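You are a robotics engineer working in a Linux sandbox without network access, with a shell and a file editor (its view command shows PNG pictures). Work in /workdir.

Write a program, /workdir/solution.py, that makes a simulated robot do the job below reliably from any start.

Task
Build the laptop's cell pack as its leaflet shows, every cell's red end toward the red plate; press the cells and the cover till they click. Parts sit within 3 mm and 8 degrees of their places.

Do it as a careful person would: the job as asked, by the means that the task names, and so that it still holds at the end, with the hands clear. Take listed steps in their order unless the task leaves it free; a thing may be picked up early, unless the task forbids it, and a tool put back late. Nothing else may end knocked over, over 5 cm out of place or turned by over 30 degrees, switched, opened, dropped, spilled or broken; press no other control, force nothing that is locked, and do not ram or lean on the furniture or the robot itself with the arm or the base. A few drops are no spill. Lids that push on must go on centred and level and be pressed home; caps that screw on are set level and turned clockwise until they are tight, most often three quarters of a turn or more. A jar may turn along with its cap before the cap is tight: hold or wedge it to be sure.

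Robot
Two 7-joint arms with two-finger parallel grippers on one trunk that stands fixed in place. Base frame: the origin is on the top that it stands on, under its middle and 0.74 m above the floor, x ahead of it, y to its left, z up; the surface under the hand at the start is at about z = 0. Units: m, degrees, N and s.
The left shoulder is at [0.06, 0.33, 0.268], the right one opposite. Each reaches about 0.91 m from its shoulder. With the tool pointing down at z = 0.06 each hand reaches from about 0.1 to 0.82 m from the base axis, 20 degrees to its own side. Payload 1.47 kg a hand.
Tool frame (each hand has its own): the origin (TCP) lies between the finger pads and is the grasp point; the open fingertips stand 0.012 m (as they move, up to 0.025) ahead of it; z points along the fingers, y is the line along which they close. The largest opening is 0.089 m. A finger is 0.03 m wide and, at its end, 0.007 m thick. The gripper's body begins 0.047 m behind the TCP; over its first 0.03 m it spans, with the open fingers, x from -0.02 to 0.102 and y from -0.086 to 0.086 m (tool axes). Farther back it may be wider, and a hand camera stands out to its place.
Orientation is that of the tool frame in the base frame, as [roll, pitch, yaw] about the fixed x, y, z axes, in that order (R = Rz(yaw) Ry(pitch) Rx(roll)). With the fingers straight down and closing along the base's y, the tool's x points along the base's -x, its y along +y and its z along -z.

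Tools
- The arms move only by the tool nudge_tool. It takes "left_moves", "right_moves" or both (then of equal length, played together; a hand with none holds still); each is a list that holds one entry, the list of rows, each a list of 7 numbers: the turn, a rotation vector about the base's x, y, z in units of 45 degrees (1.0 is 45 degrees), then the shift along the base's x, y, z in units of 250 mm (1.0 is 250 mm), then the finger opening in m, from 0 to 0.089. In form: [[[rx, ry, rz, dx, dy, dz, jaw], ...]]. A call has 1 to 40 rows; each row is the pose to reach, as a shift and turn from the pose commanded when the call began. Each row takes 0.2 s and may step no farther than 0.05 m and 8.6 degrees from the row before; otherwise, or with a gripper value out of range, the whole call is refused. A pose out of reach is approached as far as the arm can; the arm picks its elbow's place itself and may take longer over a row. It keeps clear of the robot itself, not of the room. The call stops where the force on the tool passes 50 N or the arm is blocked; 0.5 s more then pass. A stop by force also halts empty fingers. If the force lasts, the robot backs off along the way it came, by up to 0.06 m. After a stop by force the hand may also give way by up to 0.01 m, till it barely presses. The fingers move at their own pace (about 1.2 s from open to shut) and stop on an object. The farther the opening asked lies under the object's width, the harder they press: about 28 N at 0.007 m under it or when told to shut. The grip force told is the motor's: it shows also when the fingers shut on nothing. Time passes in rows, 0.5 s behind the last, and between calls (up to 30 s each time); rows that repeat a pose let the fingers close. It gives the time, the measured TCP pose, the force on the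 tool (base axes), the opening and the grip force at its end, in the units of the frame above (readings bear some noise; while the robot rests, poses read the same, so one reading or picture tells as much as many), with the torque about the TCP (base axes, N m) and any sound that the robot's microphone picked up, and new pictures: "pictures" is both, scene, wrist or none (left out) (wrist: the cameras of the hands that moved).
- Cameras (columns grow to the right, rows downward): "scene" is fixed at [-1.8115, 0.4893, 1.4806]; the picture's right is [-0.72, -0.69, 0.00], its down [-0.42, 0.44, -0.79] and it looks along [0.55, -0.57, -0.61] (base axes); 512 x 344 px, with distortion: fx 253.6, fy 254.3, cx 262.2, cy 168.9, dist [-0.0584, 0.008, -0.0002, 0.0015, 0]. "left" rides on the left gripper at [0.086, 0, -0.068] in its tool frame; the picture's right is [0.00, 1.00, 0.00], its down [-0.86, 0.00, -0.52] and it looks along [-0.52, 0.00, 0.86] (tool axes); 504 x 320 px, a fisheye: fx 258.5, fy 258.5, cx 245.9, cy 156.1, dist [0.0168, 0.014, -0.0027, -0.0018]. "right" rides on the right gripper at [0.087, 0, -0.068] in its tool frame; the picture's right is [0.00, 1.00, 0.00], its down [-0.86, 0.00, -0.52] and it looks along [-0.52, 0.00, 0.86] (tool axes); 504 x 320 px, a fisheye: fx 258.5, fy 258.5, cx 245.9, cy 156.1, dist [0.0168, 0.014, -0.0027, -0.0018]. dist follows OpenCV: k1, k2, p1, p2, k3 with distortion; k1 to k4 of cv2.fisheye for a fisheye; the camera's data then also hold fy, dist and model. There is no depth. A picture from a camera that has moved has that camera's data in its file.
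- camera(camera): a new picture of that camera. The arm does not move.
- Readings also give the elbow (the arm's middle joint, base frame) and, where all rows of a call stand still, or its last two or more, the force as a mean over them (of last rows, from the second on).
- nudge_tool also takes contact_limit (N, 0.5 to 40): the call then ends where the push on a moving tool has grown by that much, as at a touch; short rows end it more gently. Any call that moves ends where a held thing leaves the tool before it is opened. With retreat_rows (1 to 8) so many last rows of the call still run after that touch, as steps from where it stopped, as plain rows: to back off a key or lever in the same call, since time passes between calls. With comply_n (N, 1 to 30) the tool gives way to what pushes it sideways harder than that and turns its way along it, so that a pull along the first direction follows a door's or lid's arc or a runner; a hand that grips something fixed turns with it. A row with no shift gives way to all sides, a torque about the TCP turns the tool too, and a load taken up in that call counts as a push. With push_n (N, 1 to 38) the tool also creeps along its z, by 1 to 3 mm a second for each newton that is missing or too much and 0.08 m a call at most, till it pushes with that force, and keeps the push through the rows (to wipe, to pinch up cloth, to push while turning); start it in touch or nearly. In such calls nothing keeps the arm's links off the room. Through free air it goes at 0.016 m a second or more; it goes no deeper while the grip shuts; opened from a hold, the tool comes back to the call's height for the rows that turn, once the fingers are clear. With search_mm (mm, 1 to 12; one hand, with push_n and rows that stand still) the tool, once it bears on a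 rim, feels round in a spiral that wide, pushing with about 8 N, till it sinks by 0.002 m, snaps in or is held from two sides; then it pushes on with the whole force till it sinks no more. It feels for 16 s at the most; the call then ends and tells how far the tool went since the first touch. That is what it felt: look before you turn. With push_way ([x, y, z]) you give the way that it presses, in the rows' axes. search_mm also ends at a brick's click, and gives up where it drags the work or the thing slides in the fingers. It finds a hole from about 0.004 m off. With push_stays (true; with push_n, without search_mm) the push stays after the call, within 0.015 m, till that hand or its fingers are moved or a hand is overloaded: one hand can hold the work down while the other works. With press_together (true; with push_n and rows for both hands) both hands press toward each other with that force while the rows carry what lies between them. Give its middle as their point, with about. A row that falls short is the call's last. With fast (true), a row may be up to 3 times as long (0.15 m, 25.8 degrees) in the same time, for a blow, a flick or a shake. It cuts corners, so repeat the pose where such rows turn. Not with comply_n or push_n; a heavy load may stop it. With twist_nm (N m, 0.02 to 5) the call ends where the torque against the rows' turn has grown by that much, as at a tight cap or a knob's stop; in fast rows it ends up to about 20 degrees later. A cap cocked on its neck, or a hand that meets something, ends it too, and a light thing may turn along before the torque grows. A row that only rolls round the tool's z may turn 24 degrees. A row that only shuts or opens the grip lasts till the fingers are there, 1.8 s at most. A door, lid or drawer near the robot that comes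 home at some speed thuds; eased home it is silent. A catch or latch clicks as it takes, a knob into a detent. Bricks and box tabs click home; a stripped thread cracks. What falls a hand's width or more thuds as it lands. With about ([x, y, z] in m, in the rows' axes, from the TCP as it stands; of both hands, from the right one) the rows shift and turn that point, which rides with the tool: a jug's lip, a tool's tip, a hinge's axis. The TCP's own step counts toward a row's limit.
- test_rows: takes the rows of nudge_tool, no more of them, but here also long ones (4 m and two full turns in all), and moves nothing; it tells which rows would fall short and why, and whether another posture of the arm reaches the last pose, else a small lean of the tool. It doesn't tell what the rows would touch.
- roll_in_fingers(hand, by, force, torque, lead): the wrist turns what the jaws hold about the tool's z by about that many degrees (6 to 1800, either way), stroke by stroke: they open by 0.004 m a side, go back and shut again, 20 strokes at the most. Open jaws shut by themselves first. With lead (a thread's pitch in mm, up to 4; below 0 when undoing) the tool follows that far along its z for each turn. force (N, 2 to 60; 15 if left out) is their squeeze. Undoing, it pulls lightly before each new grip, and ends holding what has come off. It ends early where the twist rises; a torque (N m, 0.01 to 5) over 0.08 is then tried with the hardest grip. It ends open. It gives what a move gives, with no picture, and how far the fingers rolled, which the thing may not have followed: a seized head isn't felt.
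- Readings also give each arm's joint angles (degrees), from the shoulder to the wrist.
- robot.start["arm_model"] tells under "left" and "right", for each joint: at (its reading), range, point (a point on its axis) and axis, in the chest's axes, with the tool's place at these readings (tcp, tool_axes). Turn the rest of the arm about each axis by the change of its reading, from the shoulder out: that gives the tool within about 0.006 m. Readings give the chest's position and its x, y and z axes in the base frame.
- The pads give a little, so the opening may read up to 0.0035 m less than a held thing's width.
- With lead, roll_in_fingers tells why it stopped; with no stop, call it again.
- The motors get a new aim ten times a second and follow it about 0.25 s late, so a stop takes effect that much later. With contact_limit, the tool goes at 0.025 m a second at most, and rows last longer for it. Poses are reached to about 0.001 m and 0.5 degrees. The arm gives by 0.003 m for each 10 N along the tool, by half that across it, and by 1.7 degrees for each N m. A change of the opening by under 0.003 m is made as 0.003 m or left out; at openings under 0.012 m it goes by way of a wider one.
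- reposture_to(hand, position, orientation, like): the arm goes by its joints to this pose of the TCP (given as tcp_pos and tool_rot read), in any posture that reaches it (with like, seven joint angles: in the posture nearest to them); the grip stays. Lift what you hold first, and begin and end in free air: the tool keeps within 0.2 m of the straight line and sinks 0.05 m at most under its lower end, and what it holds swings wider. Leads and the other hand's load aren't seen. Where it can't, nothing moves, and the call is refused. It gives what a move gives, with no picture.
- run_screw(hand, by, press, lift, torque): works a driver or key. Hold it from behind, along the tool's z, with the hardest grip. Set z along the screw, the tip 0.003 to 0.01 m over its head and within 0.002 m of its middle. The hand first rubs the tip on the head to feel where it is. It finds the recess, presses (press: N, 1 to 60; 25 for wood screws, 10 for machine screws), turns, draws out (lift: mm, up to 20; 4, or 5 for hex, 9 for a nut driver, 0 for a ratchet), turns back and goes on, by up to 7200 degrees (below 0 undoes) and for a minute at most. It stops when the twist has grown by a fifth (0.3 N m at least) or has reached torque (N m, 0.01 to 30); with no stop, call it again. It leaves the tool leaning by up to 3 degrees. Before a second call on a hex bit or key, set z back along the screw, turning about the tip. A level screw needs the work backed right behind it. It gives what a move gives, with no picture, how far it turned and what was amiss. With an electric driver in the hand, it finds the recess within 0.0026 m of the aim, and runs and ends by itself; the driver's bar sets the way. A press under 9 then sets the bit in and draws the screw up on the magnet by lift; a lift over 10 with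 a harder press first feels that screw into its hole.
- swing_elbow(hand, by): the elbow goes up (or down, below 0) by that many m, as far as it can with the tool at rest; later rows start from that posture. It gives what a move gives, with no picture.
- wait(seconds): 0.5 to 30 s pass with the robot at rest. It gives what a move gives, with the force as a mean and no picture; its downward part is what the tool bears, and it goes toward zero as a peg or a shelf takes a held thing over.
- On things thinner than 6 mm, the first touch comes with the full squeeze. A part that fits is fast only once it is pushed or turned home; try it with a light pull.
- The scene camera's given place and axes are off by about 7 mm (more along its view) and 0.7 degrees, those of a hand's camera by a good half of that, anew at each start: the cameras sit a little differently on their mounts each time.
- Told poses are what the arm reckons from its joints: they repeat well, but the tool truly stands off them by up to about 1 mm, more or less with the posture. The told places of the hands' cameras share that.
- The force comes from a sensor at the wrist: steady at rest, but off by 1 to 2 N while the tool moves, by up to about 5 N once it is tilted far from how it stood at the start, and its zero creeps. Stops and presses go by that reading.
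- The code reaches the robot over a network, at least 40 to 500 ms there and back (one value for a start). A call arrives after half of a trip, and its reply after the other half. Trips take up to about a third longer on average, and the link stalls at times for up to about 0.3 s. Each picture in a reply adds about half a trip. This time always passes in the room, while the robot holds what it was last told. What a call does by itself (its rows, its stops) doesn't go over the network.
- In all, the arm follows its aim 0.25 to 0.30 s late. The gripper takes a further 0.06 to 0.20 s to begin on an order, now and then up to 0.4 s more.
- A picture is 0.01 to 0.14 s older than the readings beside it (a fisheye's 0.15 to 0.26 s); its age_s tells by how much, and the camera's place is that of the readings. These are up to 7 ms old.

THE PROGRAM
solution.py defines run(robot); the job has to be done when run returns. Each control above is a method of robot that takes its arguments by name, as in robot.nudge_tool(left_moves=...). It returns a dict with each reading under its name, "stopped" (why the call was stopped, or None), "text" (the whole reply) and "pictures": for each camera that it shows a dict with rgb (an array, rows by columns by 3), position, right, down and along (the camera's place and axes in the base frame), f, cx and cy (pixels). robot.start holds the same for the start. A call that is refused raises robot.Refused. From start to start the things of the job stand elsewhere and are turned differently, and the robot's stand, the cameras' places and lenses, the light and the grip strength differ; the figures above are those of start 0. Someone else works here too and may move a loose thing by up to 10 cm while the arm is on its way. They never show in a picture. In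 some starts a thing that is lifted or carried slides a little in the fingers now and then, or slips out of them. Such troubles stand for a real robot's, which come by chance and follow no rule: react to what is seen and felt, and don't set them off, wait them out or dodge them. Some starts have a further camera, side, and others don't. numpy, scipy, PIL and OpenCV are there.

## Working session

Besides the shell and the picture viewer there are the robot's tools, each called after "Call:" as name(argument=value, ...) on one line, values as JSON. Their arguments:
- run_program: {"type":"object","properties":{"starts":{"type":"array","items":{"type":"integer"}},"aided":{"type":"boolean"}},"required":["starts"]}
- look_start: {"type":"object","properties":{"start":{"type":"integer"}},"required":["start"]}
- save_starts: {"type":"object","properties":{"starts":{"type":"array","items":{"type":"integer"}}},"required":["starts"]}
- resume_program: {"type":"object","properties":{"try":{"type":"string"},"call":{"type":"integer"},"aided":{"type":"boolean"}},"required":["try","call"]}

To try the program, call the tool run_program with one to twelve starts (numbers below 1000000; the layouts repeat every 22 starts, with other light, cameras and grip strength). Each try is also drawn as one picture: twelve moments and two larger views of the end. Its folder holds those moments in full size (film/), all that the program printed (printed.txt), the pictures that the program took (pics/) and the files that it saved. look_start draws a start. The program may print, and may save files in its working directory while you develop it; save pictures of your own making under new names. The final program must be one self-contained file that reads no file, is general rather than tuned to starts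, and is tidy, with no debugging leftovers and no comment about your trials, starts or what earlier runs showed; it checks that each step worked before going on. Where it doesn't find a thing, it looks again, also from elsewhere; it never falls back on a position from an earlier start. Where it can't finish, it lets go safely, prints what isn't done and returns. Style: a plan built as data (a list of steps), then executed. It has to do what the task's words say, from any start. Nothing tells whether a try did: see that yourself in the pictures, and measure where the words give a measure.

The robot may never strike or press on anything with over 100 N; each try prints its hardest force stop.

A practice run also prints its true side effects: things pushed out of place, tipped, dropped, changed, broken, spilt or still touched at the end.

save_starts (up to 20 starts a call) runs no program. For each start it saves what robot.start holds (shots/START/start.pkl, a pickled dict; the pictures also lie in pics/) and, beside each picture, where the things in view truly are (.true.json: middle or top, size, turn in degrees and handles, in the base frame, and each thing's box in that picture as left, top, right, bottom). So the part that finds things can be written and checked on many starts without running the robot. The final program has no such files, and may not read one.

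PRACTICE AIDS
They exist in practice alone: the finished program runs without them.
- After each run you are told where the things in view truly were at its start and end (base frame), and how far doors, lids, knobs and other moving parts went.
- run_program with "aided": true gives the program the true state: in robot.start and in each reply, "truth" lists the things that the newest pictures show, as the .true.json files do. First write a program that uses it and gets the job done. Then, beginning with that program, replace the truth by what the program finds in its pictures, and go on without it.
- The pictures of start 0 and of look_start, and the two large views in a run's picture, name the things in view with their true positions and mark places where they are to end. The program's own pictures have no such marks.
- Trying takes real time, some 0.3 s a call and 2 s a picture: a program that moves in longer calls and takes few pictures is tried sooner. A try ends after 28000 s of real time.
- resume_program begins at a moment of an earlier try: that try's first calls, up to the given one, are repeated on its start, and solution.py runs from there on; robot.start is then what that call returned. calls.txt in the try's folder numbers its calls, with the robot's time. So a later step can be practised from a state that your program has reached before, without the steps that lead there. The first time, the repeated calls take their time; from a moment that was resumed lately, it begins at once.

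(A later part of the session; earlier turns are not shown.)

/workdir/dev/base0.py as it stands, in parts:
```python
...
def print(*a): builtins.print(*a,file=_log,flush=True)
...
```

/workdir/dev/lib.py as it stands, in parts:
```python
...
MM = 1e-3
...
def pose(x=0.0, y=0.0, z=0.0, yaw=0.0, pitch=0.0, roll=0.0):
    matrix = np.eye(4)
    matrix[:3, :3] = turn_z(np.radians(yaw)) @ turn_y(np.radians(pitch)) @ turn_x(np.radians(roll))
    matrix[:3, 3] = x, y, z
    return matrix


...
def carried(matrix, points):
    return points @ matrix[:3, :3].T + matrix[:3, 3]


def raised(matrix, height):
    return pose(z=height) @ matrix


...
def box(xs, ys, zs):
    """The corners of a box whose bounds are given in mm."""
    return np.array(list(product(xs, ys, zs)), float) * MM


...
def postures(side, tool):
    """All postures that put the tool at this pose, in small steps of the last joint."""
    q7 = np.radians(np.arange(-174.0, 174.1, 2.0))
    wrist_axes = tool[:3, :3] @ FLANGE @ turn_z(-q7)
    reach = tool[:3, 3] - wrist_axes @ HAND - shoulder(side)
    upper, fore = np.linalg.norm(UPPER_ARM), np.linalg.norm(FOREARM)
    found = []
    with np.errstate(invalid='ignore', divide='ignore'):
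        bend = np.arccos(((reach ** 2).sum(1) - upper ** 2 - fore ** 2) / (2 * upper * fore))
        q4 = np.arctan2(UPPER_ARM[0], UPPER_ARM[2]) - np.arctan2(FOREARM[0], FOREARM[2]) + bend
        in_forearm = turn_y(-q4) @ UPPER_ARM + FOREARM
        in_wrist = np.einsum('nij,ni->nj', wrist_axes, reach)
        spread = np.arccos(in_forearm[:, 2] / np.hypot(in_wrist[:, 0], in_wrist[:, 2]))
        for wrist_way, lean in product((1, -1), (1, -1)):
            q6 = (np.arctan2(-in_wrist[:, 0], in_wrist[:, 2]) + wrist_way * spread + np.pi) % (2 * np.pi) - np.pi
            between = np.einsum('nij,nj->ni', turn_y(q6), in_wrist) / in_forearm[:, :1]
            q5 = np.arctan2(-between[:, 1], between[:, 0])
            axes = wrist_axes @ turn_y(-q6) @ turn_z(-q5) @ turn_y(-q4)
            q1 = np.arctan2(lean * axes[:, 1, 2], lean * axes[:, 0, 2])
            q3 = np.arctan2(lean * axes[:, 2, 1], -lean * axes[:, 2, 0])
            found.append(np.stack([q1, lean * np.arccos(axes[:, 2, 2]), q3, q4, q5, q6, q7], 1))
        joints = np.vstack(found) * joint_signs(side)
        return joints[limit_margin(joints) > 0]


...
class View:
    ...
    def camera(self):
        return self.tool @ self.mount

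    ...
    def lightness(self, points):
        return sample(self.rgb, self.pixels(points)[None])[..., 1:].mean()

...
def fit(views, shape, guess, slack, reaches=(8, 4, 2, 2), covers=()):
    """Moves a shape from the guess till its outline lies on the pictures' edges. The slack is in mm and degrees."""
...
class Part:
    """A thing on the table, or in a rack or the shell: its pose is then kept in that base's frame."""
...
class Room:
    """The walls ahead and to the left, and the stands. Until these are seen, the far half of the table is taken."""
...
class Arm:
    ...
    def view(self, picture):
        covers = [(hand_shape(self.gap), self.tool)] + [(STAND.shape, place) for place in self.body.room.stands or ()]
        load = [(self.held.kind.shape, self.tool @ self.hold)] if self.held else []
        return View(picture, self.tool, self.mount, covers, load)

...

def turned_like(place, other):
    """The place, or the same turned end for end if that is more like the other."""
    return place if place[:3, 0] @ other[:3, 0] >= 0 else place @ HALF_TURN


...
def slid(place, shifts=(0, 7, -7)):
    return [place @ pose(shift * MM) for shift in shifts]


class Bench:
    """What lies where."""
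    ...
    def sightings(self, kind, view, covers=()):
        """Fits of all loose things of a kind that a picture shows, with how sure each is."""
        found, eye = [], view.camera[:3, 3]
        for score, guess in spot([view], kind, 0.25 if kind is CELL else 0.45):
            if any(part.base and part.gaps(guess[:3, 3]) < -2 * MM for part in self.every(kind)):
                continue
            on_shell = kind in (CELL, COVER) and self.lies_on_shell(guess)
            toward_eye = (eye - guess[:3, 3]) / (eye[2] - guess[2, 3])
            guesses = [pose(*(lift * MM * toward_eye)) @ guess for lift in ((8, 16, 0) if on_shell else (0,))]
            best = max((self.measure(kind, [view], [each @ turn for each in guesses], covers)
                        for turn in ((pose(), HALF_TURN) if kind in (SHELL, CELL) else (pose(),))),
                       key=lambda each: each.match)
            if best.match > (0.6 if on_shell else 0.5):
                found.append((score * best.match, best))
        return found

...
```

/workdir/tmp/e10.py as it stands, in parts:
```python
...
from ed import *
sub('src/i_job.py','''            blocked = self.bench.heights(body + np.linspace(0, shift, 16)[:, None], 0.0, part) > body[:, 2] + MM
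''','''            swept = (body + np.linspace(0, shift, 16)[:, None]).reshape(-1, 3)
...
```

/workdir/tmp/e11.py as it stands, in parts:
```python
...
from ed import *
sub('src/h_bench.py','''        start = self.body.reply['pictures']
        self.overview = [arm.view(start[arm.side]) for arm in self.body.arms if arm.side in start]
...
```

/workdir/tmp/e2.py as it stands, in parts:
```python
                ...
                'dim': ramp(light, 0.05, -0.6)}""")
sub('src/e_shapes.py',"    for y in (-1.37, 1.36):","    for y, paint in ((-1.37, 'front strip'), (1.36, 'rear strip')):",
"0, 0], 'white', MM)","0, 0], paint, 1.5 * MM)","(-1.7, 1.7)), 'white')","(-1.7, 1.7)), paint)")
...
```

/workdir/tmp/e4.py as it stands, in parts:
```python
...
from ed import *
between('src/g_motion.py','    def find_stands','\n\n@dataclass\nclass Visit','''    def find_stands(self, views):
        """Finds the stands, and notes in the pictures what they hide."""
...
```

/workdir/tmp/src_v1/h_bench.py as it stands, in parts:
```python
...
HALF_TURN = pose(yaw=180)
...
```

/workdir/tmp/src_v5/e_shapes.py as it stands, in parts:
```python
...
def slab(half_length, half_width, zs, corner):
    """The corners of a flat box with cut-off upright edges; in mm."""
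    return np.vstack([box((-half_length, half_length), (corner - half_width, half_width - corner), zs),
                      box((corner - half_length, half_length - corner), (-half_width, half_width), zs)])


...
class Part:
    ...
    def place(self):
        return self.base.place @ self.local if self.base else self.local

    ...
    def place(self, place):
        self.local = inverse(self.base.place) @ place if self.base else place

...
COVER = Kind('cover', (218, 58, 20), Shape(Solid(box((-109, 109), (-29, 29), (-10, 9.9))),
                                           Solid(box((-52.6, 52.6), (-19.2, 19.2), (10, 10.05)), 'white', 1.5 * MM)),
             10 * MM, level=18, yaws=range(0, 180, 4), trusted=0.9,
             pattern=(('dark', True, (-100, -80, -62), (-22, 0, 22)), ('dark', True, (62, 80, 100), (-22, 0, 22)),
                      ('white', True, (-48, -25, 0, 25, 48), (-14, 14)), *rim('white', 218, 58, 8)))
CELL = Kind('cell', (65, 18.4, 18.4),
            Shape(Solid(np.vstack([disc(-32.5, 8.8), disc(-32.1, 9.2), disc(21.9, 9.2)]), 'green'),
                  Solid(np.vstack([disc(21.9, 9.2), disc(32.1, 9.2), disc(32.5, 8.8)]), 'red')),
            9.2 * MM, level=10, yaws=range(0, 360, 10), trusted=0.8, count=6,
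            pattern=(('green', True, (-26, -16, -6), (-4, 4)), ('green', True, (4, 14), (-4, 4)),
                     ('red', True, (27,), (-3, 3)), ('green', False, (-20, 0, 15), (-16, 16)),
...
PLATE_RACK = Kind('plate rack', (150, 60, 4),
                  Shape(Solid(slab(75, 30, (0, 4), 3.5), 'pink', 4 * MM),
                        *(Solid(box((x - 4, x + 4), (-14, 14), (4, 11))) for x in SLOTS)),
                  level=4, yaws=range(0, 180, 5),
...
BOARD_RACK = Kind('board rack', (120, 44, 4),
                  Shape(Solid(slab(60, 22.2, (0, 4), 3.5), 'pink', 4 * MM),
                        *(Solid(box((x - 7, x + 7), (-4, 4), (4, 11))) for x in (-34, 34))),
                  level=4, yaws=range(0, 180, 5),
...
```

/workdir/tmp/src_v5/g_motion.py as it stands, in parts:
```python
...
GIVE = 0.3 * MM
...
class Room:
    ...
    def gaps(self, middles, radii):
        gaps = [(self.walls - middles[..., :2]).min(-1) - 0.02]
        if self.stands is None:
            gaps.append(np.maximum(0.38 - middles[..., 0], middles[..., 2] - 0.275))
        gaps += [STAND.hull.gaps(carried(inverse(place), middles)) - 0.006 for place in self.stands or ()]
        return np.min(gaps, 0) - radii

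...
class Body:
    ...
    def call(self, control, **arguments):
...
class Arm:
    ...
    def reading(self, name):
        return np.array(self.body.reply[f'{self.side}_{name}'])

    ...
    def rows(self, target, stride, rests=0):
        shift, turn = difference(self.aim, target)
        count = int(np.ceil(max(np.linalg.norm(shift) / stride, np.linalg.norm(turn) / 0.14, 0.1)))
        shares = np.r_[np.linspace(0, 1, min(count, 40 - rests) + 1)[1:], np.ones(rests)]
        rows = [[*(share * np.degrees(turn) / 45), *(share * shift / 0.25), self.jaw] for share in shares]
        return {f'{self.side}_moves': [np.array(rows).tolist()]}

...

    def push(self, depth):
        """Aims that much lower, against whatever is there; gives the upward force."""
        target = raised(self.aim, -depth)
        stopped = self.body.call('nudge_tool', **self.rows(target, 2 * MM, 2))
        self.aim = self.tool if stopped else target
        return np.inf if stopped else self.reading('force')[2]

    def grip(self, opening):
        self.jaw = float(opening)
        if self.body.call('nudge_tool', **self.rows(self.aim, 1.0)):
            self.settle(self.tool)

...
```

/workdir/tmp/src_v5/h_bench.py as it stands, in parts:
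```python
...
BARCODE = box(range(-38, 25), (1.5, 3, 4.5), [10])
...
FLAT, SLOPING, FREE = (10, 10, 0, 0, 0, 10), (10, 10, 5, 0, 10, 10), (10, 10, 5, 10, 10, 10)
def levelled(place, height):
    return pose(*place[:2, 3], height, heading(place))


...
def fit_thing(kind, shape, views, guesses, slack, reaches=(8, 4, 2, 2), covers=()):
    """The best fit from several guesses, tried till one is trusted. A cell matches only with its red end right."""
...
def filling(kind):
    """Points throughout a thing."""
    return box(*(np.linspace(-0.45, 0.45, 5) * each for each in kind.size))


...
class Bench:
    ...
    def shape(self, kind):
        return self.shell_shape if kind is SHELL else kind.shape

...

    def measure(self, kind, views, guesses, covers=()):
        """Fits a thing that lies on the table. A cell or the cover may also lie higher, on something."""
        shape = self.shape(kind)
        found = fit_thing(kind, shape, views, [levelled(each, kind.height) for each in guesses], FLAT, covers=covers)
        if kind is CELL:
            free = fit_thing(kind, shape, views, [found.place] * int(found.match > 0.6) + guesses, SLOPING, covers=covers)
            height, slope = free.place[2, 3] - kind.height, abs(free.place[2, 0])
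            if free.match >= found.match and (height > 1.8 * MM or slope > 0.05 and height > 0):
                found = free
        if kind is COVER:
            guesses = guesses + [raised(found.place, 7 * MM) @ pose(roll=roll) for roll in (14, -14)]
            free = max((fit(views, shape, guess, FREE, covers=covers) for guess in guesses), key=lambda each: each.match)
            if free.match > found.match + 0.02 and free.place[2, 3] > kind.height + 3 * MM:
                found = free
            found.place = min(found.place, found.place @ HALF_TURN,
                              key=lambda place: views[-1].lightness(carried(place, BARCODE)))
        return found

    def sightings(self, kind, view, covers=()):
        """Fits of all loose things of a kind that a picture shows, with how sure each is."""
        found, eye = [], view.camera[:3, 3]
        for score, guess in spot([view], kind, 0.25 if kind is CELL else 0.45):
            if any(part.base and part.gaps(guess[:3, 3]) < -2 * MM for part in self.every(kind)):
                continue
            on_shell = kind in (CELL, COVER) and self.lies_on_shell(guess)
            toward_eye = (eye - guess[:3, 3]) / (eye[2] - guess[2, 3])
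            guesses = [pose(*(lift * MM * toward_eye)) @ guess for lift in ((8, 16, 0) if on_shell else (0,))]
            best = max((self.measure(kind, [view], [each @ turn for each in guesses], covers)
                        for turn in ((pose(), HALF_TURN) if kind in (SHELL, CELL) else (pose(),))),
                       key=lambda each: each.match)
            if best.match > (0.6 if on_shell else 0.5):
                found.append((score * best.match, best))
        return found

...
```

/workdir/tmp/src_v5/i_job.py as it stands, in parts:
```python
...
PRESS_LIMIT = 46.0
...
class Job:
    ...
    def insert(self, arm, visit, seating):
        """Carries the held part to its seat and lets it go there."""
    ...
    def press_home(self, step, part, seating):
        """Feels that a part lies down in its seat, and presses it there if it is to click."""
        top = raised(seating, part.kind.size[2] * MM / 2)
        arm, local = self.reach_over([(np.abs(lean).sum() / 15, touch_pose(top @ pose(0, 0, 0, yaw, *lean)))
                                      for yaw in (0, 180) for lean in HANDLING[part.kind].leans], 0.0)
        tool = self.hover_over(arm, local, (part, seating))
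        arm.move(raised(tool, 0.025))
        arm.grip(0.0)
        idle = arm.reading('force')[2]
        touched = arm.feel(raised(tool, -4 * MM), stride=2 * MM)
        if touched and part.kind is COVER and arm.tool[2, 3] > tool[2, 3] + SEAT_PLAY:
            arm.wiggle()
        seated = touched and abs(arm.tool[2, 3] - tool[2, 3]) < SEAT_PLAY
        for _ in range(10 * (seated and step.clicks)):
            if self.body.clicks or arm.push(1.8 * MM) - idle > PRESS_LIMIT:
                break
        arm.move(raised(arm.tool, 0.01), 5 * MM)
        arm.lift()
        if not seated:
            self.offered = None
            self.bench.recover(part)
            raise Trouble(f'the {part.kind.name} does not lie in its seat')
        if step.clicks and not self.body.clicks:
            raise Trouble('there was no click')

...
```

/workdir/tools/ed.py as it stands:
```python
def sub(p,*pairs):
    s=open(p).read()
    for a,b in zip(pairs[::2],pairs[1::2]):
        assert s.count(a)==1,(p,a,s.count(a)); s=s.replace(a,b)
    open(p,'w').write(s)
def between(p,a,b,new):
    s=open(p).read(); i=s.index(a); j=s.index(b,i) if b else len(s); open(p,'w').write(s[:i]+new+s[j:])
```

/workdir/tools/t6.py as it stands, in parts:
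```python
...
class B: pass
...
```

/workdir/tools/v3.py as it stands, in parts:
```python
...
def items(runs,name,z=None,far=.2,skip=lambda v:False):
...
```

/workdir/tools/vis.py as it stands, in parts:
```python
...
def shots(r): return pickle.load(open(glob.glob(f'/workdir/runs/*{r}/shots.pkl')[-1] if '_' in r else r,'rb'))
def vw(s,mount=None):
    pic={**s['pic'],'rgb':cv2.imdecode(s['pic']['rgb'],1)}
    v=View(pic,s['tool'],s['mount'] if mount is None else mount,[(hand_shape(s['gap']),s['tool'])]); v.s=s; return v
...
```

```bash
cd /workdir; cat > tmp/e1.py <<'EOF'
import sys; sys.path.insert(0,'tools')
from ed import *
sub('src/e_shapes.py','box((-52.6, 52.6), (-19.2, 19.2), (10, 10.05))','box((-52, 52), (-19, 19), (10, 10.05))',
 'slab(75, 30, (0, 4), 3.5)','slab(75, 30, (0, 4.7), 3.5)','slab(60, 22.2, (0, 4), 3.5)','slab(60, 22.2, (0, 4.7), 3.5)',
 '(-14, 14), (4, 11)','(-14, 14), (4.7, 11)','(-4, 4), (4, 11)','(-4, 4), (4.7, 11)')
p='src/h_bench.py'
between(p,'    def measure(self, kind, views, guesses, covers=()):','    def sightings(','''    def measure(self, kind, views, guesses, covers=()):
        """Fits a thing that lies on the table. A cell or the cover may also lie higher, on something."""
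        found = fit_thing(kind, self.shape(kind), views, [levelled(each, kind.height) for each in guesses], FLAT,
                          covers=covers)
        if kind is CELL:
            return self.measure_cell(views, guesses, covers, found)
        return self.measure_cover(views, guesses, covers, found) if kind is COVER else found

    def measure_cell(self, views, guesses, covers, flat):
        free = fit_thing(CELL, CELL.shape, views, [flat.place] * int(flat.match > 0.6) + guesses, SLOPING, covers=covers)
        height, slope = free.place[2, 3] - CELL.height, abs(free.place[2, 0])
        body = carried(free.place, filling(CELL))
        propped = any(part.gaps(body).min() < 6 * MM for part in self.parts if part.kind is not CELL)
        higher = height > 1.8 * MM or slope > 0.05 and height > 0
        return free if higher and free.match >= flat.match + (0 if propped else 0.1) else flat

    def measure_cover(self, views, guesses, covers, flat):
        """The bar code on the cover's label tells which way round it is."""
        guesses = guesses + [raised(flat.place, 7 * MM) @ pose(roll=roll) for roll in (14, -14)]
        free = max((fit(views, COVER.shape, guess, FREE, covers=covers) for guess in guesses),
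                   key=lambda each: each.match)
        found = free if free.match > flat.match + 0.02 and free.place[2, 3] > COVER.height + 3 * MM else flat
        found.place = min(found.place, found.place @ HALF_TURN,
                          key=lambda place: views[-1].lightness(carried(place, BARCODE)))
        return found

''')
p='src/g_motion.py'
between(p,'    def push(self, depth):','    def grip(self, opening):','''    def push(self, depth, aside=(0.0, 0.0)):
        """Aims that much lower and aside, against whatever is there; tells whether the arm bore it."""
        target = pose(*aside, -depth) @ self.aim
        stopped = self.body.call('nudge_tool', **self.rows(target, 2 * MM, 2))
        self.aim = self.tool if stopped else target
        return not stopped

''')
p='src/i_job.py'
sub(p,"idle = arm.reading('force')[2]","idle = arm.reading('force')",
'''        for _ in range(10 * (seated and step.clicks)):
            if self.body.clicks or arm.push(1.8 * MM) - idle > PRESS_LIMIT:
                break
''','''        for _ in range(30 * (seated and step.clicks)):
            force = arm.reading('force') - idle
            if self.body.clicks or force[2] > PRESS_LIMIT or not arm.push(1.8 * MM, force[:2] * GIVE / 2):
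                break
''')
EOF
python3 tmp/e1.py; tools/build.sh; sed -i 's/print(.top 8.*//; s/print(.label smaller.*//' tools/t10.py; python3 tools/t10.py;  tools/lg.sh 045_start16 'cell 6' 22 all | cut -c1-175;  tools/lg.sh 045_start19 'cell 3' 22 all | cut -c1-175
```

```text
now 33: -0.1 +- 0.4
board rack 24: -0.0 +- 0.4
plate rack 42: 0.3 +- 0.5
== STEP cell 6 cpu 50
 take cell (154.0 -226.0 9.2|139.4) left grasp (10.0 -8.2 22.5|180.0) lean -0 20 open 27 cost 5.0 1.7 ['3.5']
  #305 t591 rep l J[ 65  19  12 120  24  32  16] off 0 -> [ 152.  -212.2  101.7] g0.0 F[-0.1  0.1  0.1]  
  #306 t593 nud l d[0. 0. 0.] r0.0 n1 -> [ 152.1 -212.3  101.8] g26.6 F[-0.1  0.2  0.3]  
  #307 t594 nud l d[0. 0. 0.] r0.0 n1 PIC74 -> [ 152.1 -212.3  101.8] g26.6 F[-0.5  0.1  0. ]  
   track cell True (154.6 -220.1 9.2|140.4) p-0.0 ERR[3.8 0.7 -4.8|0.4] tilt110 0.84 0.87
  #308 t596 nud l d[  0.33   5.49 -38.  ] r1.0 n4 PIC75 -> [ 151.9 -207.9   63.4] g26.6 F[0.2 0.1 0.1]  
   track cell True (157.5 -221.4 14.3|140.7) p0.7 ERR[0.8 -0.1 0.3|0.7] tilt110 0.79 0.79 0.75 0.88
  #309 t598 nud l d[ 2.63 -1.14  4.94] r0.8 n3 PIC76 -> [ 154.8 -208.8   68.3] g26.6 F[ 0.4 -0.2  0.3]  
   track cell True (152.7 -219.6 9.4|141.6) p2.9 ERR[5.9 1.4 -4.3|1.6] tilt110 0.81 0.83
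  #310 t599 nud l d[ -5.72   2.34 -17.28] r2.4 n1 -> [ 149.4 -206.8   51.9] g26.6 F[ 0.4  0.3 -0.3]  
  #311 t601 nud l d[  0.   0. -20.] r0.0 n7 lim4 -> [ 148.9 -206.5   34.4] g26.6 F[0.6 0.1 0.8]  STOP stopped in row 7 (left hand): the force on the tool changed by as much as
!! TROUBLE in take : the fingers do not get down beside the cell
  #312 t603 nud l d[ 0.   0.  65.6] r0.0 n3 -> [ 149.1 -206.6   99.6] g26.6 F[0.4 0.  0. ]  
== STEP cell 6 cpu 52
 take cell (152.7 -219.6 9.4|141.6) left grasp (10.0 -8.2 22.5|-0.0) lean -0 -20 open 27 cost 5.0 2.4 ['3.4']
  #313 t607 rep l J[ 45  23  31 121  -3  27 -32] off 1 -> [ 177.1 -204.8   80. ] g26.6 F[ 0.2 -0.3  0.3]  
  #314 t609 rep l J[ 25  29  48 119 -28  28 -82] off 0 -> [ 217.3 -215.9   97.9] g26.6 F[ 0.  -0.1  0.2]  
  #315 t610 rep l J[  12   39   67  122  -41   32 -116] off 0 -> [ 148.8 -206.3  101.6] g26.6 F[ 0.2  0.  -0.1]  
  #316 t611 nud l d[0. 0. 0.] r0.0 n1 -> [ 148.9 -206.4  101.6] g26.6 F[ 0.1 -0.1  0. ]  
  #317 t612 nud l d[0. 0. 0.] r0.0 n1 PIC77 -> [ 148.9 -206.4  101.6] g26.6 F[ 0.  -0.1  0. ]  
   track cell True (158.3 -222.5 13.0|141.3) p0.4 ERR[-0.6 0.1 -1.0|0.3] tilt113 0.70 0.16 0.94 0.99
== STEP cell 3 cpu 38
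 take cell (148.0 -47.0 9.2|-135.8) left grasp (0.0 0.0 20.5|180.0) lean -0 0 open 36 cost 0.0 0.8 ['0.1']
  #221 t432 rep l J[ 69  -3   8 144   1  39 120] off 4 -> [147.4 -46.9  99.3] g0.0 F[ 0.2 -0.7 -0.3]  
  #222 t434 nud l d[0. 0. 0.] r0.0 n1 -> [148.1 -47.   99.3] g36.0 F[ 0.3 -0.6 -0.3]  
  #223 t435 nud l d[0. 0. 0.] r0.0 n1 PIC58 -> [148.  -47.   99.3] g36.0 F[ 0.2 -0.7 -0.2]  
   track cell True (149.6 -48.5 9.2|-135.5) p-0.0 ERR[0.6 0.1 0.2|-0.5] tilt0 0.87 0.86
  #224 t437 nud l d[  1.63  -1.54 -38.  ] r0.3 n4 PIC59 -> [149.3 -48.6  61.4] g36.0 F[ 0.2 -0.8 -0.3]  
   track cell False (149.6 -48.5 9.2|-135.5) p-0.0 ERR[-74.0 54.0 0.2|55.5] tilt24 0.18 0.71 0.71 0.73 0.19 0.19
   track cell False (149.6 -48.5 9.2|-135.5) p-0.0 ERR[-74.0 54.0 0.2|55.5] tilt24 0.00 0.71 0.71 0.73 0.19 0.19
 recover
 search
  #225 t439 rep l J[ 66 -16  10 132   3  64 119] off 5 -> [149.5 -48.6 239.6] g36.0 F[ 0.  -0.6 -0.2]  
  #226 t441 nud l d[0. 0. 0.] r0.0 n1 -> [149.6 -48.8 239.6] g88.6 F[-0.1 -0.7 -0.3]  
  #227 t442 nud l d[0. 0. 0.] r0.0 n1 PIC60 -> [149.6 -48.8 239.6] g88.6 F[ 0.  -0.8 -0.2]  
   register cell ['(272.4 -128.6 11.6|-87.9)', '(274.9 -197.6 11.6|-87.9)', '(157.8 -307.6 9.2|-106.1)', '(118.0 90.8 9.2|103.1)', '(79.1 189.4 9.2|-40.1)', '(58.3 -62.9 9.2|1
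!! TROUBLE in take : the cell is not where it was
== STEP cell 3 cpu 39
 take cell (118.0 90.8 9.2|103.1) right grasp (0.0 0.0 20.5|-0.0) lean -0 0 open 36 cost 0.0 1.6 ['0.5']
  #228 t445 rep l J[ 39 -19  16 121   6  77 119] off 0 -> [264.2  -0.7 316.7] g88.6 F[ 0.1 -0.7  0.1]  
  #229 t447 rep l J[ 11 -22  23 111  10  89 119] off 1 -> [339.6  81.5 389.3] g88.6 F[ 0.  -1.1  0.1]  
  #230 t448 rep l J[-16 -25  28 101  14 101 119] off 1 -> [371.5 171.  451.2] g88.6 F[ 0.4 -1.  -0.1]  
  #231 t450 rep l J[-42 -29  34  91  17 113 119] off 1 -> [368.6 246.6 499.9] g88.6 F[-0.1 -0.6 -0.3]  
```

```bash
cd /workdir; cp dev/lib.py tmp/lib_old.py; cat > tmp/e1.py <<'EOF'
import sys; sys.path.insert(0,'tools')
from ed import *
p='src/h_bench.py'
sub(p,'''        free = fit_thing(CELL, CELL.shape, views, [flat.place] * int(flat.match > 0.6) + guesses, SLOPING, covers=covers)
''','''        free = max((fit_thing(CELL, CELL.shape, views, starts, SLOPING, covers=covers)
                    for starts in ([flat.place], [lifted(flat.place, views[-1], 5 * MM)], guesses)),
                   key=lambda each: each.match)
''','''        found, eye = [], view.camera[:3, 3]
''','''        found = []
''','''            toward_eye = (eye - guess[:3, 3]) / (eye[2] - guess[2, 3])
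            guesses = [pose(*(lift * MM * toward_eye)) @ guess for lift in ((8, 16, 0) if on_shell else (0,))]
''','''            guesses = [lifted(guess, view, height * MM) for height in ((8, 16, 0) if on_shell else (0,))]
''','''def turned_like(place, other):''','''def lifted(place, view, height):
    """The place, so much higher on a picture's line of sight."""
    toward_eye = view.camera[:3, 3] - place[:3, 3]
    return pose(*toward_eye * height / toward_eye[2]) @ place


def turned_like(place, other):''')
EOF
python3 tmp/e1.py; tools/build.sh; cat > tools/t11.py <<'EOF'
# cell height errors, old against new
from t6 import *
sys.path.insert(0,'/workdir/tmp'); import lib_old
rng=np.random.default_rng(0); E=[]
N={'shell':'SHELL','cell rest':'CELL_REST','plate rack':'PLATE_RACK','board rack':'BOARD_RACK'}
for d in sorted(glob.glob('/workdir/runs/045*')+glob.glob('/workdir/runs/03[01]*')):
    r=d.split('/')[-1]; S=shots(r); seen={}
    for i,s in enumerate(S):
        for t in s['truth']:
            for k in N:
                if k in t['name'] and 'centre' in t: seen[k,round(t['centre'][1],1) if k=='cell rest' else 0]=t
        if not s['tag'].startswith('cell') or s['held'] or s['tool'][2,3]>.11 or not .026<s['gap']<.037: continue
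        ts=[t for t in s['truth'] if 'lithium' in t['name'] and 'centre' in t]
        if not ts: continue
        t=min(ts,key=lambda t:np.linalg.norm(s['tool'][:2,3]-t['centre'][:2]))
        if np.linalg.norm(s['tool'][:2,3]-t['centre'][:2])>.035: continue
        g=pose(*(np.array(t['centre'][:2])+rng.normal(0,.002,2)),.0092,t['yaw']); e=[]
        for L in (lib_old,lib):
            body=B(); body.room=L.Room(); body.room.stands=[]; b=L.Bench(body)
            b.parts=[L.Part(getattr(L,N[k]),pose(*x['centre'][:2],0,x['yaw'])) for (k,_),x in seen.items()]
            f=b.measure(L.CELL,[vw(s)],slid(g)); e+=[(f.place[2,3]-t['centre'][2])*1e3,f.match]
        E.append(e)
        if max(abs(e[0]),abs(e[2]))>2: print(r,i,'z%.0f'%(t['centre'][2]*1e3),np.round(e,2))
E=np.array(E); print(len(E),(abs(E[:,[0,2]])>2).sum(0))
EOF
python3 tools/t11.py
```

```text
031_start14 47 z12 [-2.58  0.89 -2.58  0.89]
045_start15 82 z14 [-4.8   0.14 -4.8   0.14]
045_start16 74 z14 [-4.8   0.84 -0.01  0.89]
045_start16 75 z14 [-3.74  0.84  0.06  0.91]
045_start16 76 z14 [-4.8   0.39 -4.8   0.39]
249 [5 3]
```

```bash
cd /workdir; ls; wc -l src/*.py; cat tools/build.sh; cat dev/main.py
```

```text
dev
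pics
runs
shots
solution.py
src
start0
tmp
tools
   114 src/a_geometry.py
   131 src/b_arms.py
   262 src/d_vision.py
   183 src/e_shapes.py
   130 src/f_finding.py
   369 src/g_motion.py
   482 src/h_bench.py
   655 src/i_job.py
  2326 total
#!/bin/bash
# build.sh [dev]: joins src/*.py into lib.py (for tools) and solution.py
cd /workdir
cat src/*.py > dev/lib.py
if [ "$1" = dev ]; then cat dev/lib.py dev/hook.py $2 > solution.py; elif [ "$1" = final ]; then cp dev/lib.py solution.py; fi
run = guarded(run)
```

```bash
cd /workdir; cat src/a_geometry.py src/b_arms.py
```

```text
"""Builds the laptop's cell pack: contact plates, guard board, six cells, cover.

Poses are 4 x 4 matrices in the base frame; lengths are in m, angles in degrees, joint angles in radians.
"""
from contextlib import suppress
from copy import copy
from dataclasses import dataclass, field, replace
from functools import cached_property
from itertools import product

import cv2
import numpy as np
from scipy.sparse.csgraph import dijkstra
from scipy.spatial import ConvexHull
from scipy.spatial.transform import Rotation

MM = 1e-3


class Trouble(Exception):
    """A step did not go as it should; it may be tried again. The weight is how many of its tries that uses up."""

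    def __init__(self, message, weight=1):
        super().__init__(message)
        self.weight = weight


# ---------------------------------------------------------------- geometry

def pose(x=0.0, y=0.0, z=0.0, yaw=0.0, pitch=0.0, roll=0.0):
    matrix = np.eye(4)
    matrix[:3, :3] = turn_z(np.radians(yaw)) @ turn_y(np.radians(pitch)) @ turn_x(np.radians(roll))
    matrix[:3, 3] = x, y, z
    return matrix


def turn_about(axis, angle):
    """Rotation matrices about the x, y or z axis (0, 1, 2) for any array of angles in radians."""
    i, j = (axis + 1) % 3, (axis + 2) % 3
    matrix = np.zeros(np.shape(angle) + (3, 3))
    matrix[..., axis, axis] = 1.0
    matrix[..., i, i] = matrix[..., j, j] = np.cos(angle)
    matrix[..., j, i] = np.sin(angle)
    matrix[..., i, j] = -matrix[..., j, i]
    return matrix


def turn_x(angle):
    return turn_about(0, angle)


def turn_y(angle):
    return turn_about(1, angle)


def turn_z(angle):
    return turn_about(2, angle)


def small_move(step):
    """The pose for three shifts in mm and a rotation vector in degrees."""
    matrix = np.eye(4)
    matrix[:3, :3] = cv2.Rodrigues(np.radians(np.asarray(step[3:], float)))[0]
    matrix[:3, 3] = np.asarray(step[:3]) * MM
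    return matrix


def inverse(matrix):
    return np.linalg.inv(matrix)


def carried(matrix, points):
    return points @ matrix[:3, :3].T + matrix[:3, 3]


def raised(matrix, height):
    return pose(z=height) @ matrix


def heading(matrix):
    return np.degrees(np.arctan2(matrix[1, 0], matrix[0, 0]))


def difference(start, end):
    """The shift and the rotation vector (radians), in base axes, that lead from one pose to another."""
    return end[:3, 3] - start[:3, 3], Rotation.from_matrix(end[:3, :3] @ start[:3, :3].T).as_rotvec()


def distance(first, second):
    return np.linalg.norm(first[:3, 3] - second[:3, 3])


def in_line(first, second, within=0.012):
    """Whether two poses are turned alike, and one is about above the other."""
    shift, turn = difference(first, second)
    return np.linalg.norm(shift[:2]) < within and np.linalg.norm(turn) < 0.15


def unit(vectors):
    return vectors / np.maximum(np.linalg.norm(vectors, axis=-1, keepdims=True), 1e-12)


def box(xs, ys, zs):
    """The corners of a box whose bounds are given in mm."""
    return np.array(list(product(xs, ys, zs)), float) * MM


def lattice(xs, ys):
    """Points on the table's plane, in rows and columns."""
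    return np.stack(np.meshgrid(xs, ys, 0.0, indexing='ij'), -1)[:, :, 0]


DOWN, HALF_TURN, ON_SIDE = pose(pitch=180), pose(yaw=180), pose(roll=90)


# ---------------------------------------------------------------- the arms' model

SIDES = {'left': 1.0, 'right': -1.0}
UPPER_ARM = np.array([0.0525, 0.0, 0.293])
FOREARM = np.array([-0.0775, 0.0, 0.3425])
HAND = np.array([-0.076, 0.0, 0.2468])
FLANGE = np.diag([-1.0, -1.0, 1.0])
LIMITS = np.radians([[-175, 175], [-116, 118], [-175, 175], [-3, 181], [-175, 175], [-95, 178], [-175, 175]])
FULL_GAP = 0.089

# Balls that cover the right arm, mirrored for the left: link (0 to 4, 5 is the tool), middle, radius.
ARM_BALLS = np.array([
    (0, 0, 0.075, 0, 0.06), (0, 0, 0.075, 0.06, 0.055), (0, 0, 0.035, 0.12, 0.058), (0, 0, 0, 0.17, 0.05),
    (1, 0, 0, 0.22, 0.05), (1, 0.02, -0.005, 0.27, 0.055), (1, 0.0525, 0, 0.3, 0.056),
    (2, 0, -0.075, -0.005, 0.06), (2, -0.045, -0.07, 0.045, 0.058), (2, -0.07, -0.035, 0.1, 0.055),
    (2, -0.0775, 0, 0.15, 0.046), (2, -0.0775, 0, 0.2, 0.044),
    (3, 0, -0.02, -0.095, 0.048), (3, 0, -0.05, -0.05, 0.04), (3, 0, -0.055, 0, 0.044),
    (4, 0, 0, 0, 0.052), (4, -0.04, 0, 0, 0.05), (4, -0.076, 0, -0.015, 0.046), (4, -0.076, 0, 0.045, 0.044),
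    (5, 0, 0, -0.145, 0.042), (5, 0, 0.015, -0.11, 0.038), (5, 0, -0.015, -0.11, 0.038),
    (5, 0, 0.018, -0.075, 0.035), (5, 0, -0.018, -0.075, 0.035),
    (5, 0.088, 0, -0.082, 0.028), (5, 0.058, 0, -0.115, 0.026), (5, -0.04, 0, -0.1, 0.024)])
SHOULDER_BALLS, FIRST_FOREARM_BALL, FIRST_WRIST_BALL = 4, 7, 12


def shoulder(side):
    return np.array([0.06, 0.33 * SIDES[side], 0.268])


def joint_signs(side):
    return np.where(np.arange(7) % 2, 1.0, -SIDES[side])


def fingertip(gap):
    """How far the fingertips stand ahead of the TCP."""
    return np.interp(gap, [0.02, 0.04, 0.06, 0.075, FULL_GAP], [0.0245, 0.0236, 0.0205, 0.0175, 0.0135])


def links(side, joints):
    """Origins and axes of the five outer links and of the tool, for any array of postures."""
    q = np.moveaxis(joints * joint_signs(side), -1, 0)
    axes = [turn_z(q[0]) @ turn_y(q[1])]
    for k in range(2, 7):
        axes.append(axes[-1] @ (turn_y(q[k]) if k % 2 else turn_z(q[k])))
    axes[5] = axes[5] @ FLANGE
    elbow = shoulder(side) + axes[1] @ UPPER_ARM
    wrist = elbow + axes[2] @ FOREARM
    root = np.broadcast_to(shoulder(side), elbow.shape)
    return np.stack([root, root, elbow, wrist, wrist, wrist + axes[4] @ HAND], -2), np.stack(axes, -3)


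def tool_pose(side, joints):
    origins, axes = links(side, joints)
    matrix = np.eye(4)
    matrix[:3, :3], matrix[:3, 3] = axes[5], origins[5]
    return matrix


def jacobian(side, joints):
    """The tool's motion for each joint's; its turns are weighted as at a lever of 0.25 m."""
    origins, axes = links(side, joints)
    upright = np.broadcast_to([0.0, 0.0, 1.0], origins[..., 0, :].shape)
    turns = np.stack([upright] + [axes[..., k, :, 1 + k % 2] for k in range(6)], -2) * joint_signs(side)[:, None]
    levers = origins[..., 5:, :] - origins[..., [0, 0, 1, 2, 3, 4, 5], :]
    return np.swapaxes(np.concatenate([np.cross(turns, levers), 0.25 * turns], -1), -1, -2)


def postures(side, tool):
    """All postures that put the tool at this pose, in small steps of the last joint."""
    q7 = np.radians(np.arange(-174.0, 174.1, 2.0))
    wrist_axes = tool[:3, :3] @ FLANGE @ turn_z(-q7)
    reach = tool[:3, 3] - wrist_axes @ HAND - shoulder(side)
    upper, fore = np.linalg.norm(UPPER_ARM), np.linalg.norm(FOREARM)
    found = []
    with np.errstate(invalid='ignore', divide='ignore'):
        bend = np.arccos(((reach ** 2).sum(1) - upper ** 2 - fore ** 2) / (2 * upper * fore))
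        q4 = np.arctan2(UPPER_ARM[0], UPPER_ARM[2]) - np.arctan2(FOREARM[0], FOREARM[2]) + bend
        in_forearm = turn_y(-q4) @ UPPER_ARM + FOREARM
        in_wrist = np.einsum('nij,ni->nj', wrist_axes, reach)
        spread = np.arccos(in_forearm[:, 2] / np.hypot(in_wrist[:, 0], in_wrist[:, 2]))
        for wrist_way, lean in product((1, -1), (1, -1)):
            q6 = (np.arctan2(-in_wrist[:, 0], in_wrist[:, 2]) + wrist_way * spread + np.pi) % (2 * np.pi) - np.pi
            between = np.einsum('nij,nj->ni', turn_y(q6), in_wrist) / in_forearm[:, :1]
            q5 = np.arctan2(-between[:, 1], between[:, 0])
            axes = wrist_axes @ turn_y(-q6) @ turn_z(-q5) @ turn_y(-q4)
            q1 = np.arctan2(lean * axes[:, 1, 2], lean * axes[:, 0, 2])
            q3 = np.arctan2(lean * axes[:, 2, 1], -lean * axes[:, 2, 0])
            found.append(np.stack([q1, lean * np.arccos(axes[:, 2, 2]), q3, q4, q5, q6, q7], 1))
        joints = np.vstack(found) * joint_signs(side)
        return joints[limit_margin(joints) > 0]


def limit_margin(joints):
    return np.degrees(np.minimum(joints - LIMITS[:, 0], LIMITS[:, 1] - joints).min(-1))


def follow(side, joints, shift):
    """The postures that these pass through when the tool is shifted in a straight line with the least motion."""
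    count = int(np.ceil(np.linalg.norm(shift) / 0.015)) or 1
    step = np.r_[shift, 0, 0, 0] / count
    way = [joints]
    for _ in range(count):
        halfway = way[-1] + 0.5 * np.linalg.pinv(jacobian(side, way[-1])) @ step
        way.append(way[-1] + np.linalg.pinv(jacobian(side, halfway)) @ step)
    return np.stack(way, -2)


def arm_balls(side, joints, gap=FULL_GAP, load=()):
    """Middles and radii of the balls that cover an arm, its fingers and its load (balls in the tool's frame)."""
    tip, knuckle = fingertip(gap), 0.033 + 0.39 * gap
    extra = [ball for way in (1, -1) for ball in ((0, way * knuckle, tip - 0.072, 0.028),
                                                  (0, way * (gap / 2 + 0.008), tip - 0.042, 0.018),
                                                  (0, way * gap / 2, tip - 0.016, 0.016))]
    table = np.vstack([ARM_BALLS, np.insert(np.array(extra + list(load)), 0, 5, axis=1)])
    link = table[:, 0].astype(int)
    table[link < 5, 2] *= -SIDES[side]
    origins, axes = links(side, joints)
    return origins[..., link, :] + np.einsum('...bij,bj->...bi', axes[..., link, :, :], table[:, 1:4]), table[:, 4]


def ball_gaps(first, first_radii, second, second_radii):
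    """For each of the first balls, the gap to the nearest of the second."""
    apart = np.linalg.norm(first[..., :, None, :] - second[..., None, :, :], axis=-1)
    return (apart - second_radii).min(-1) - first_radii


def post_gaps(middles, radii, post):
    x, y, top, radius = post
    beside, above = np.hypot(middles[..., 0] - x, middles[..., 1] - y) - radius, middles[..., 2] - top
    return np.where(above > 0, np.hypot(np.maximum(beside, 0), above), beside) - radii
```

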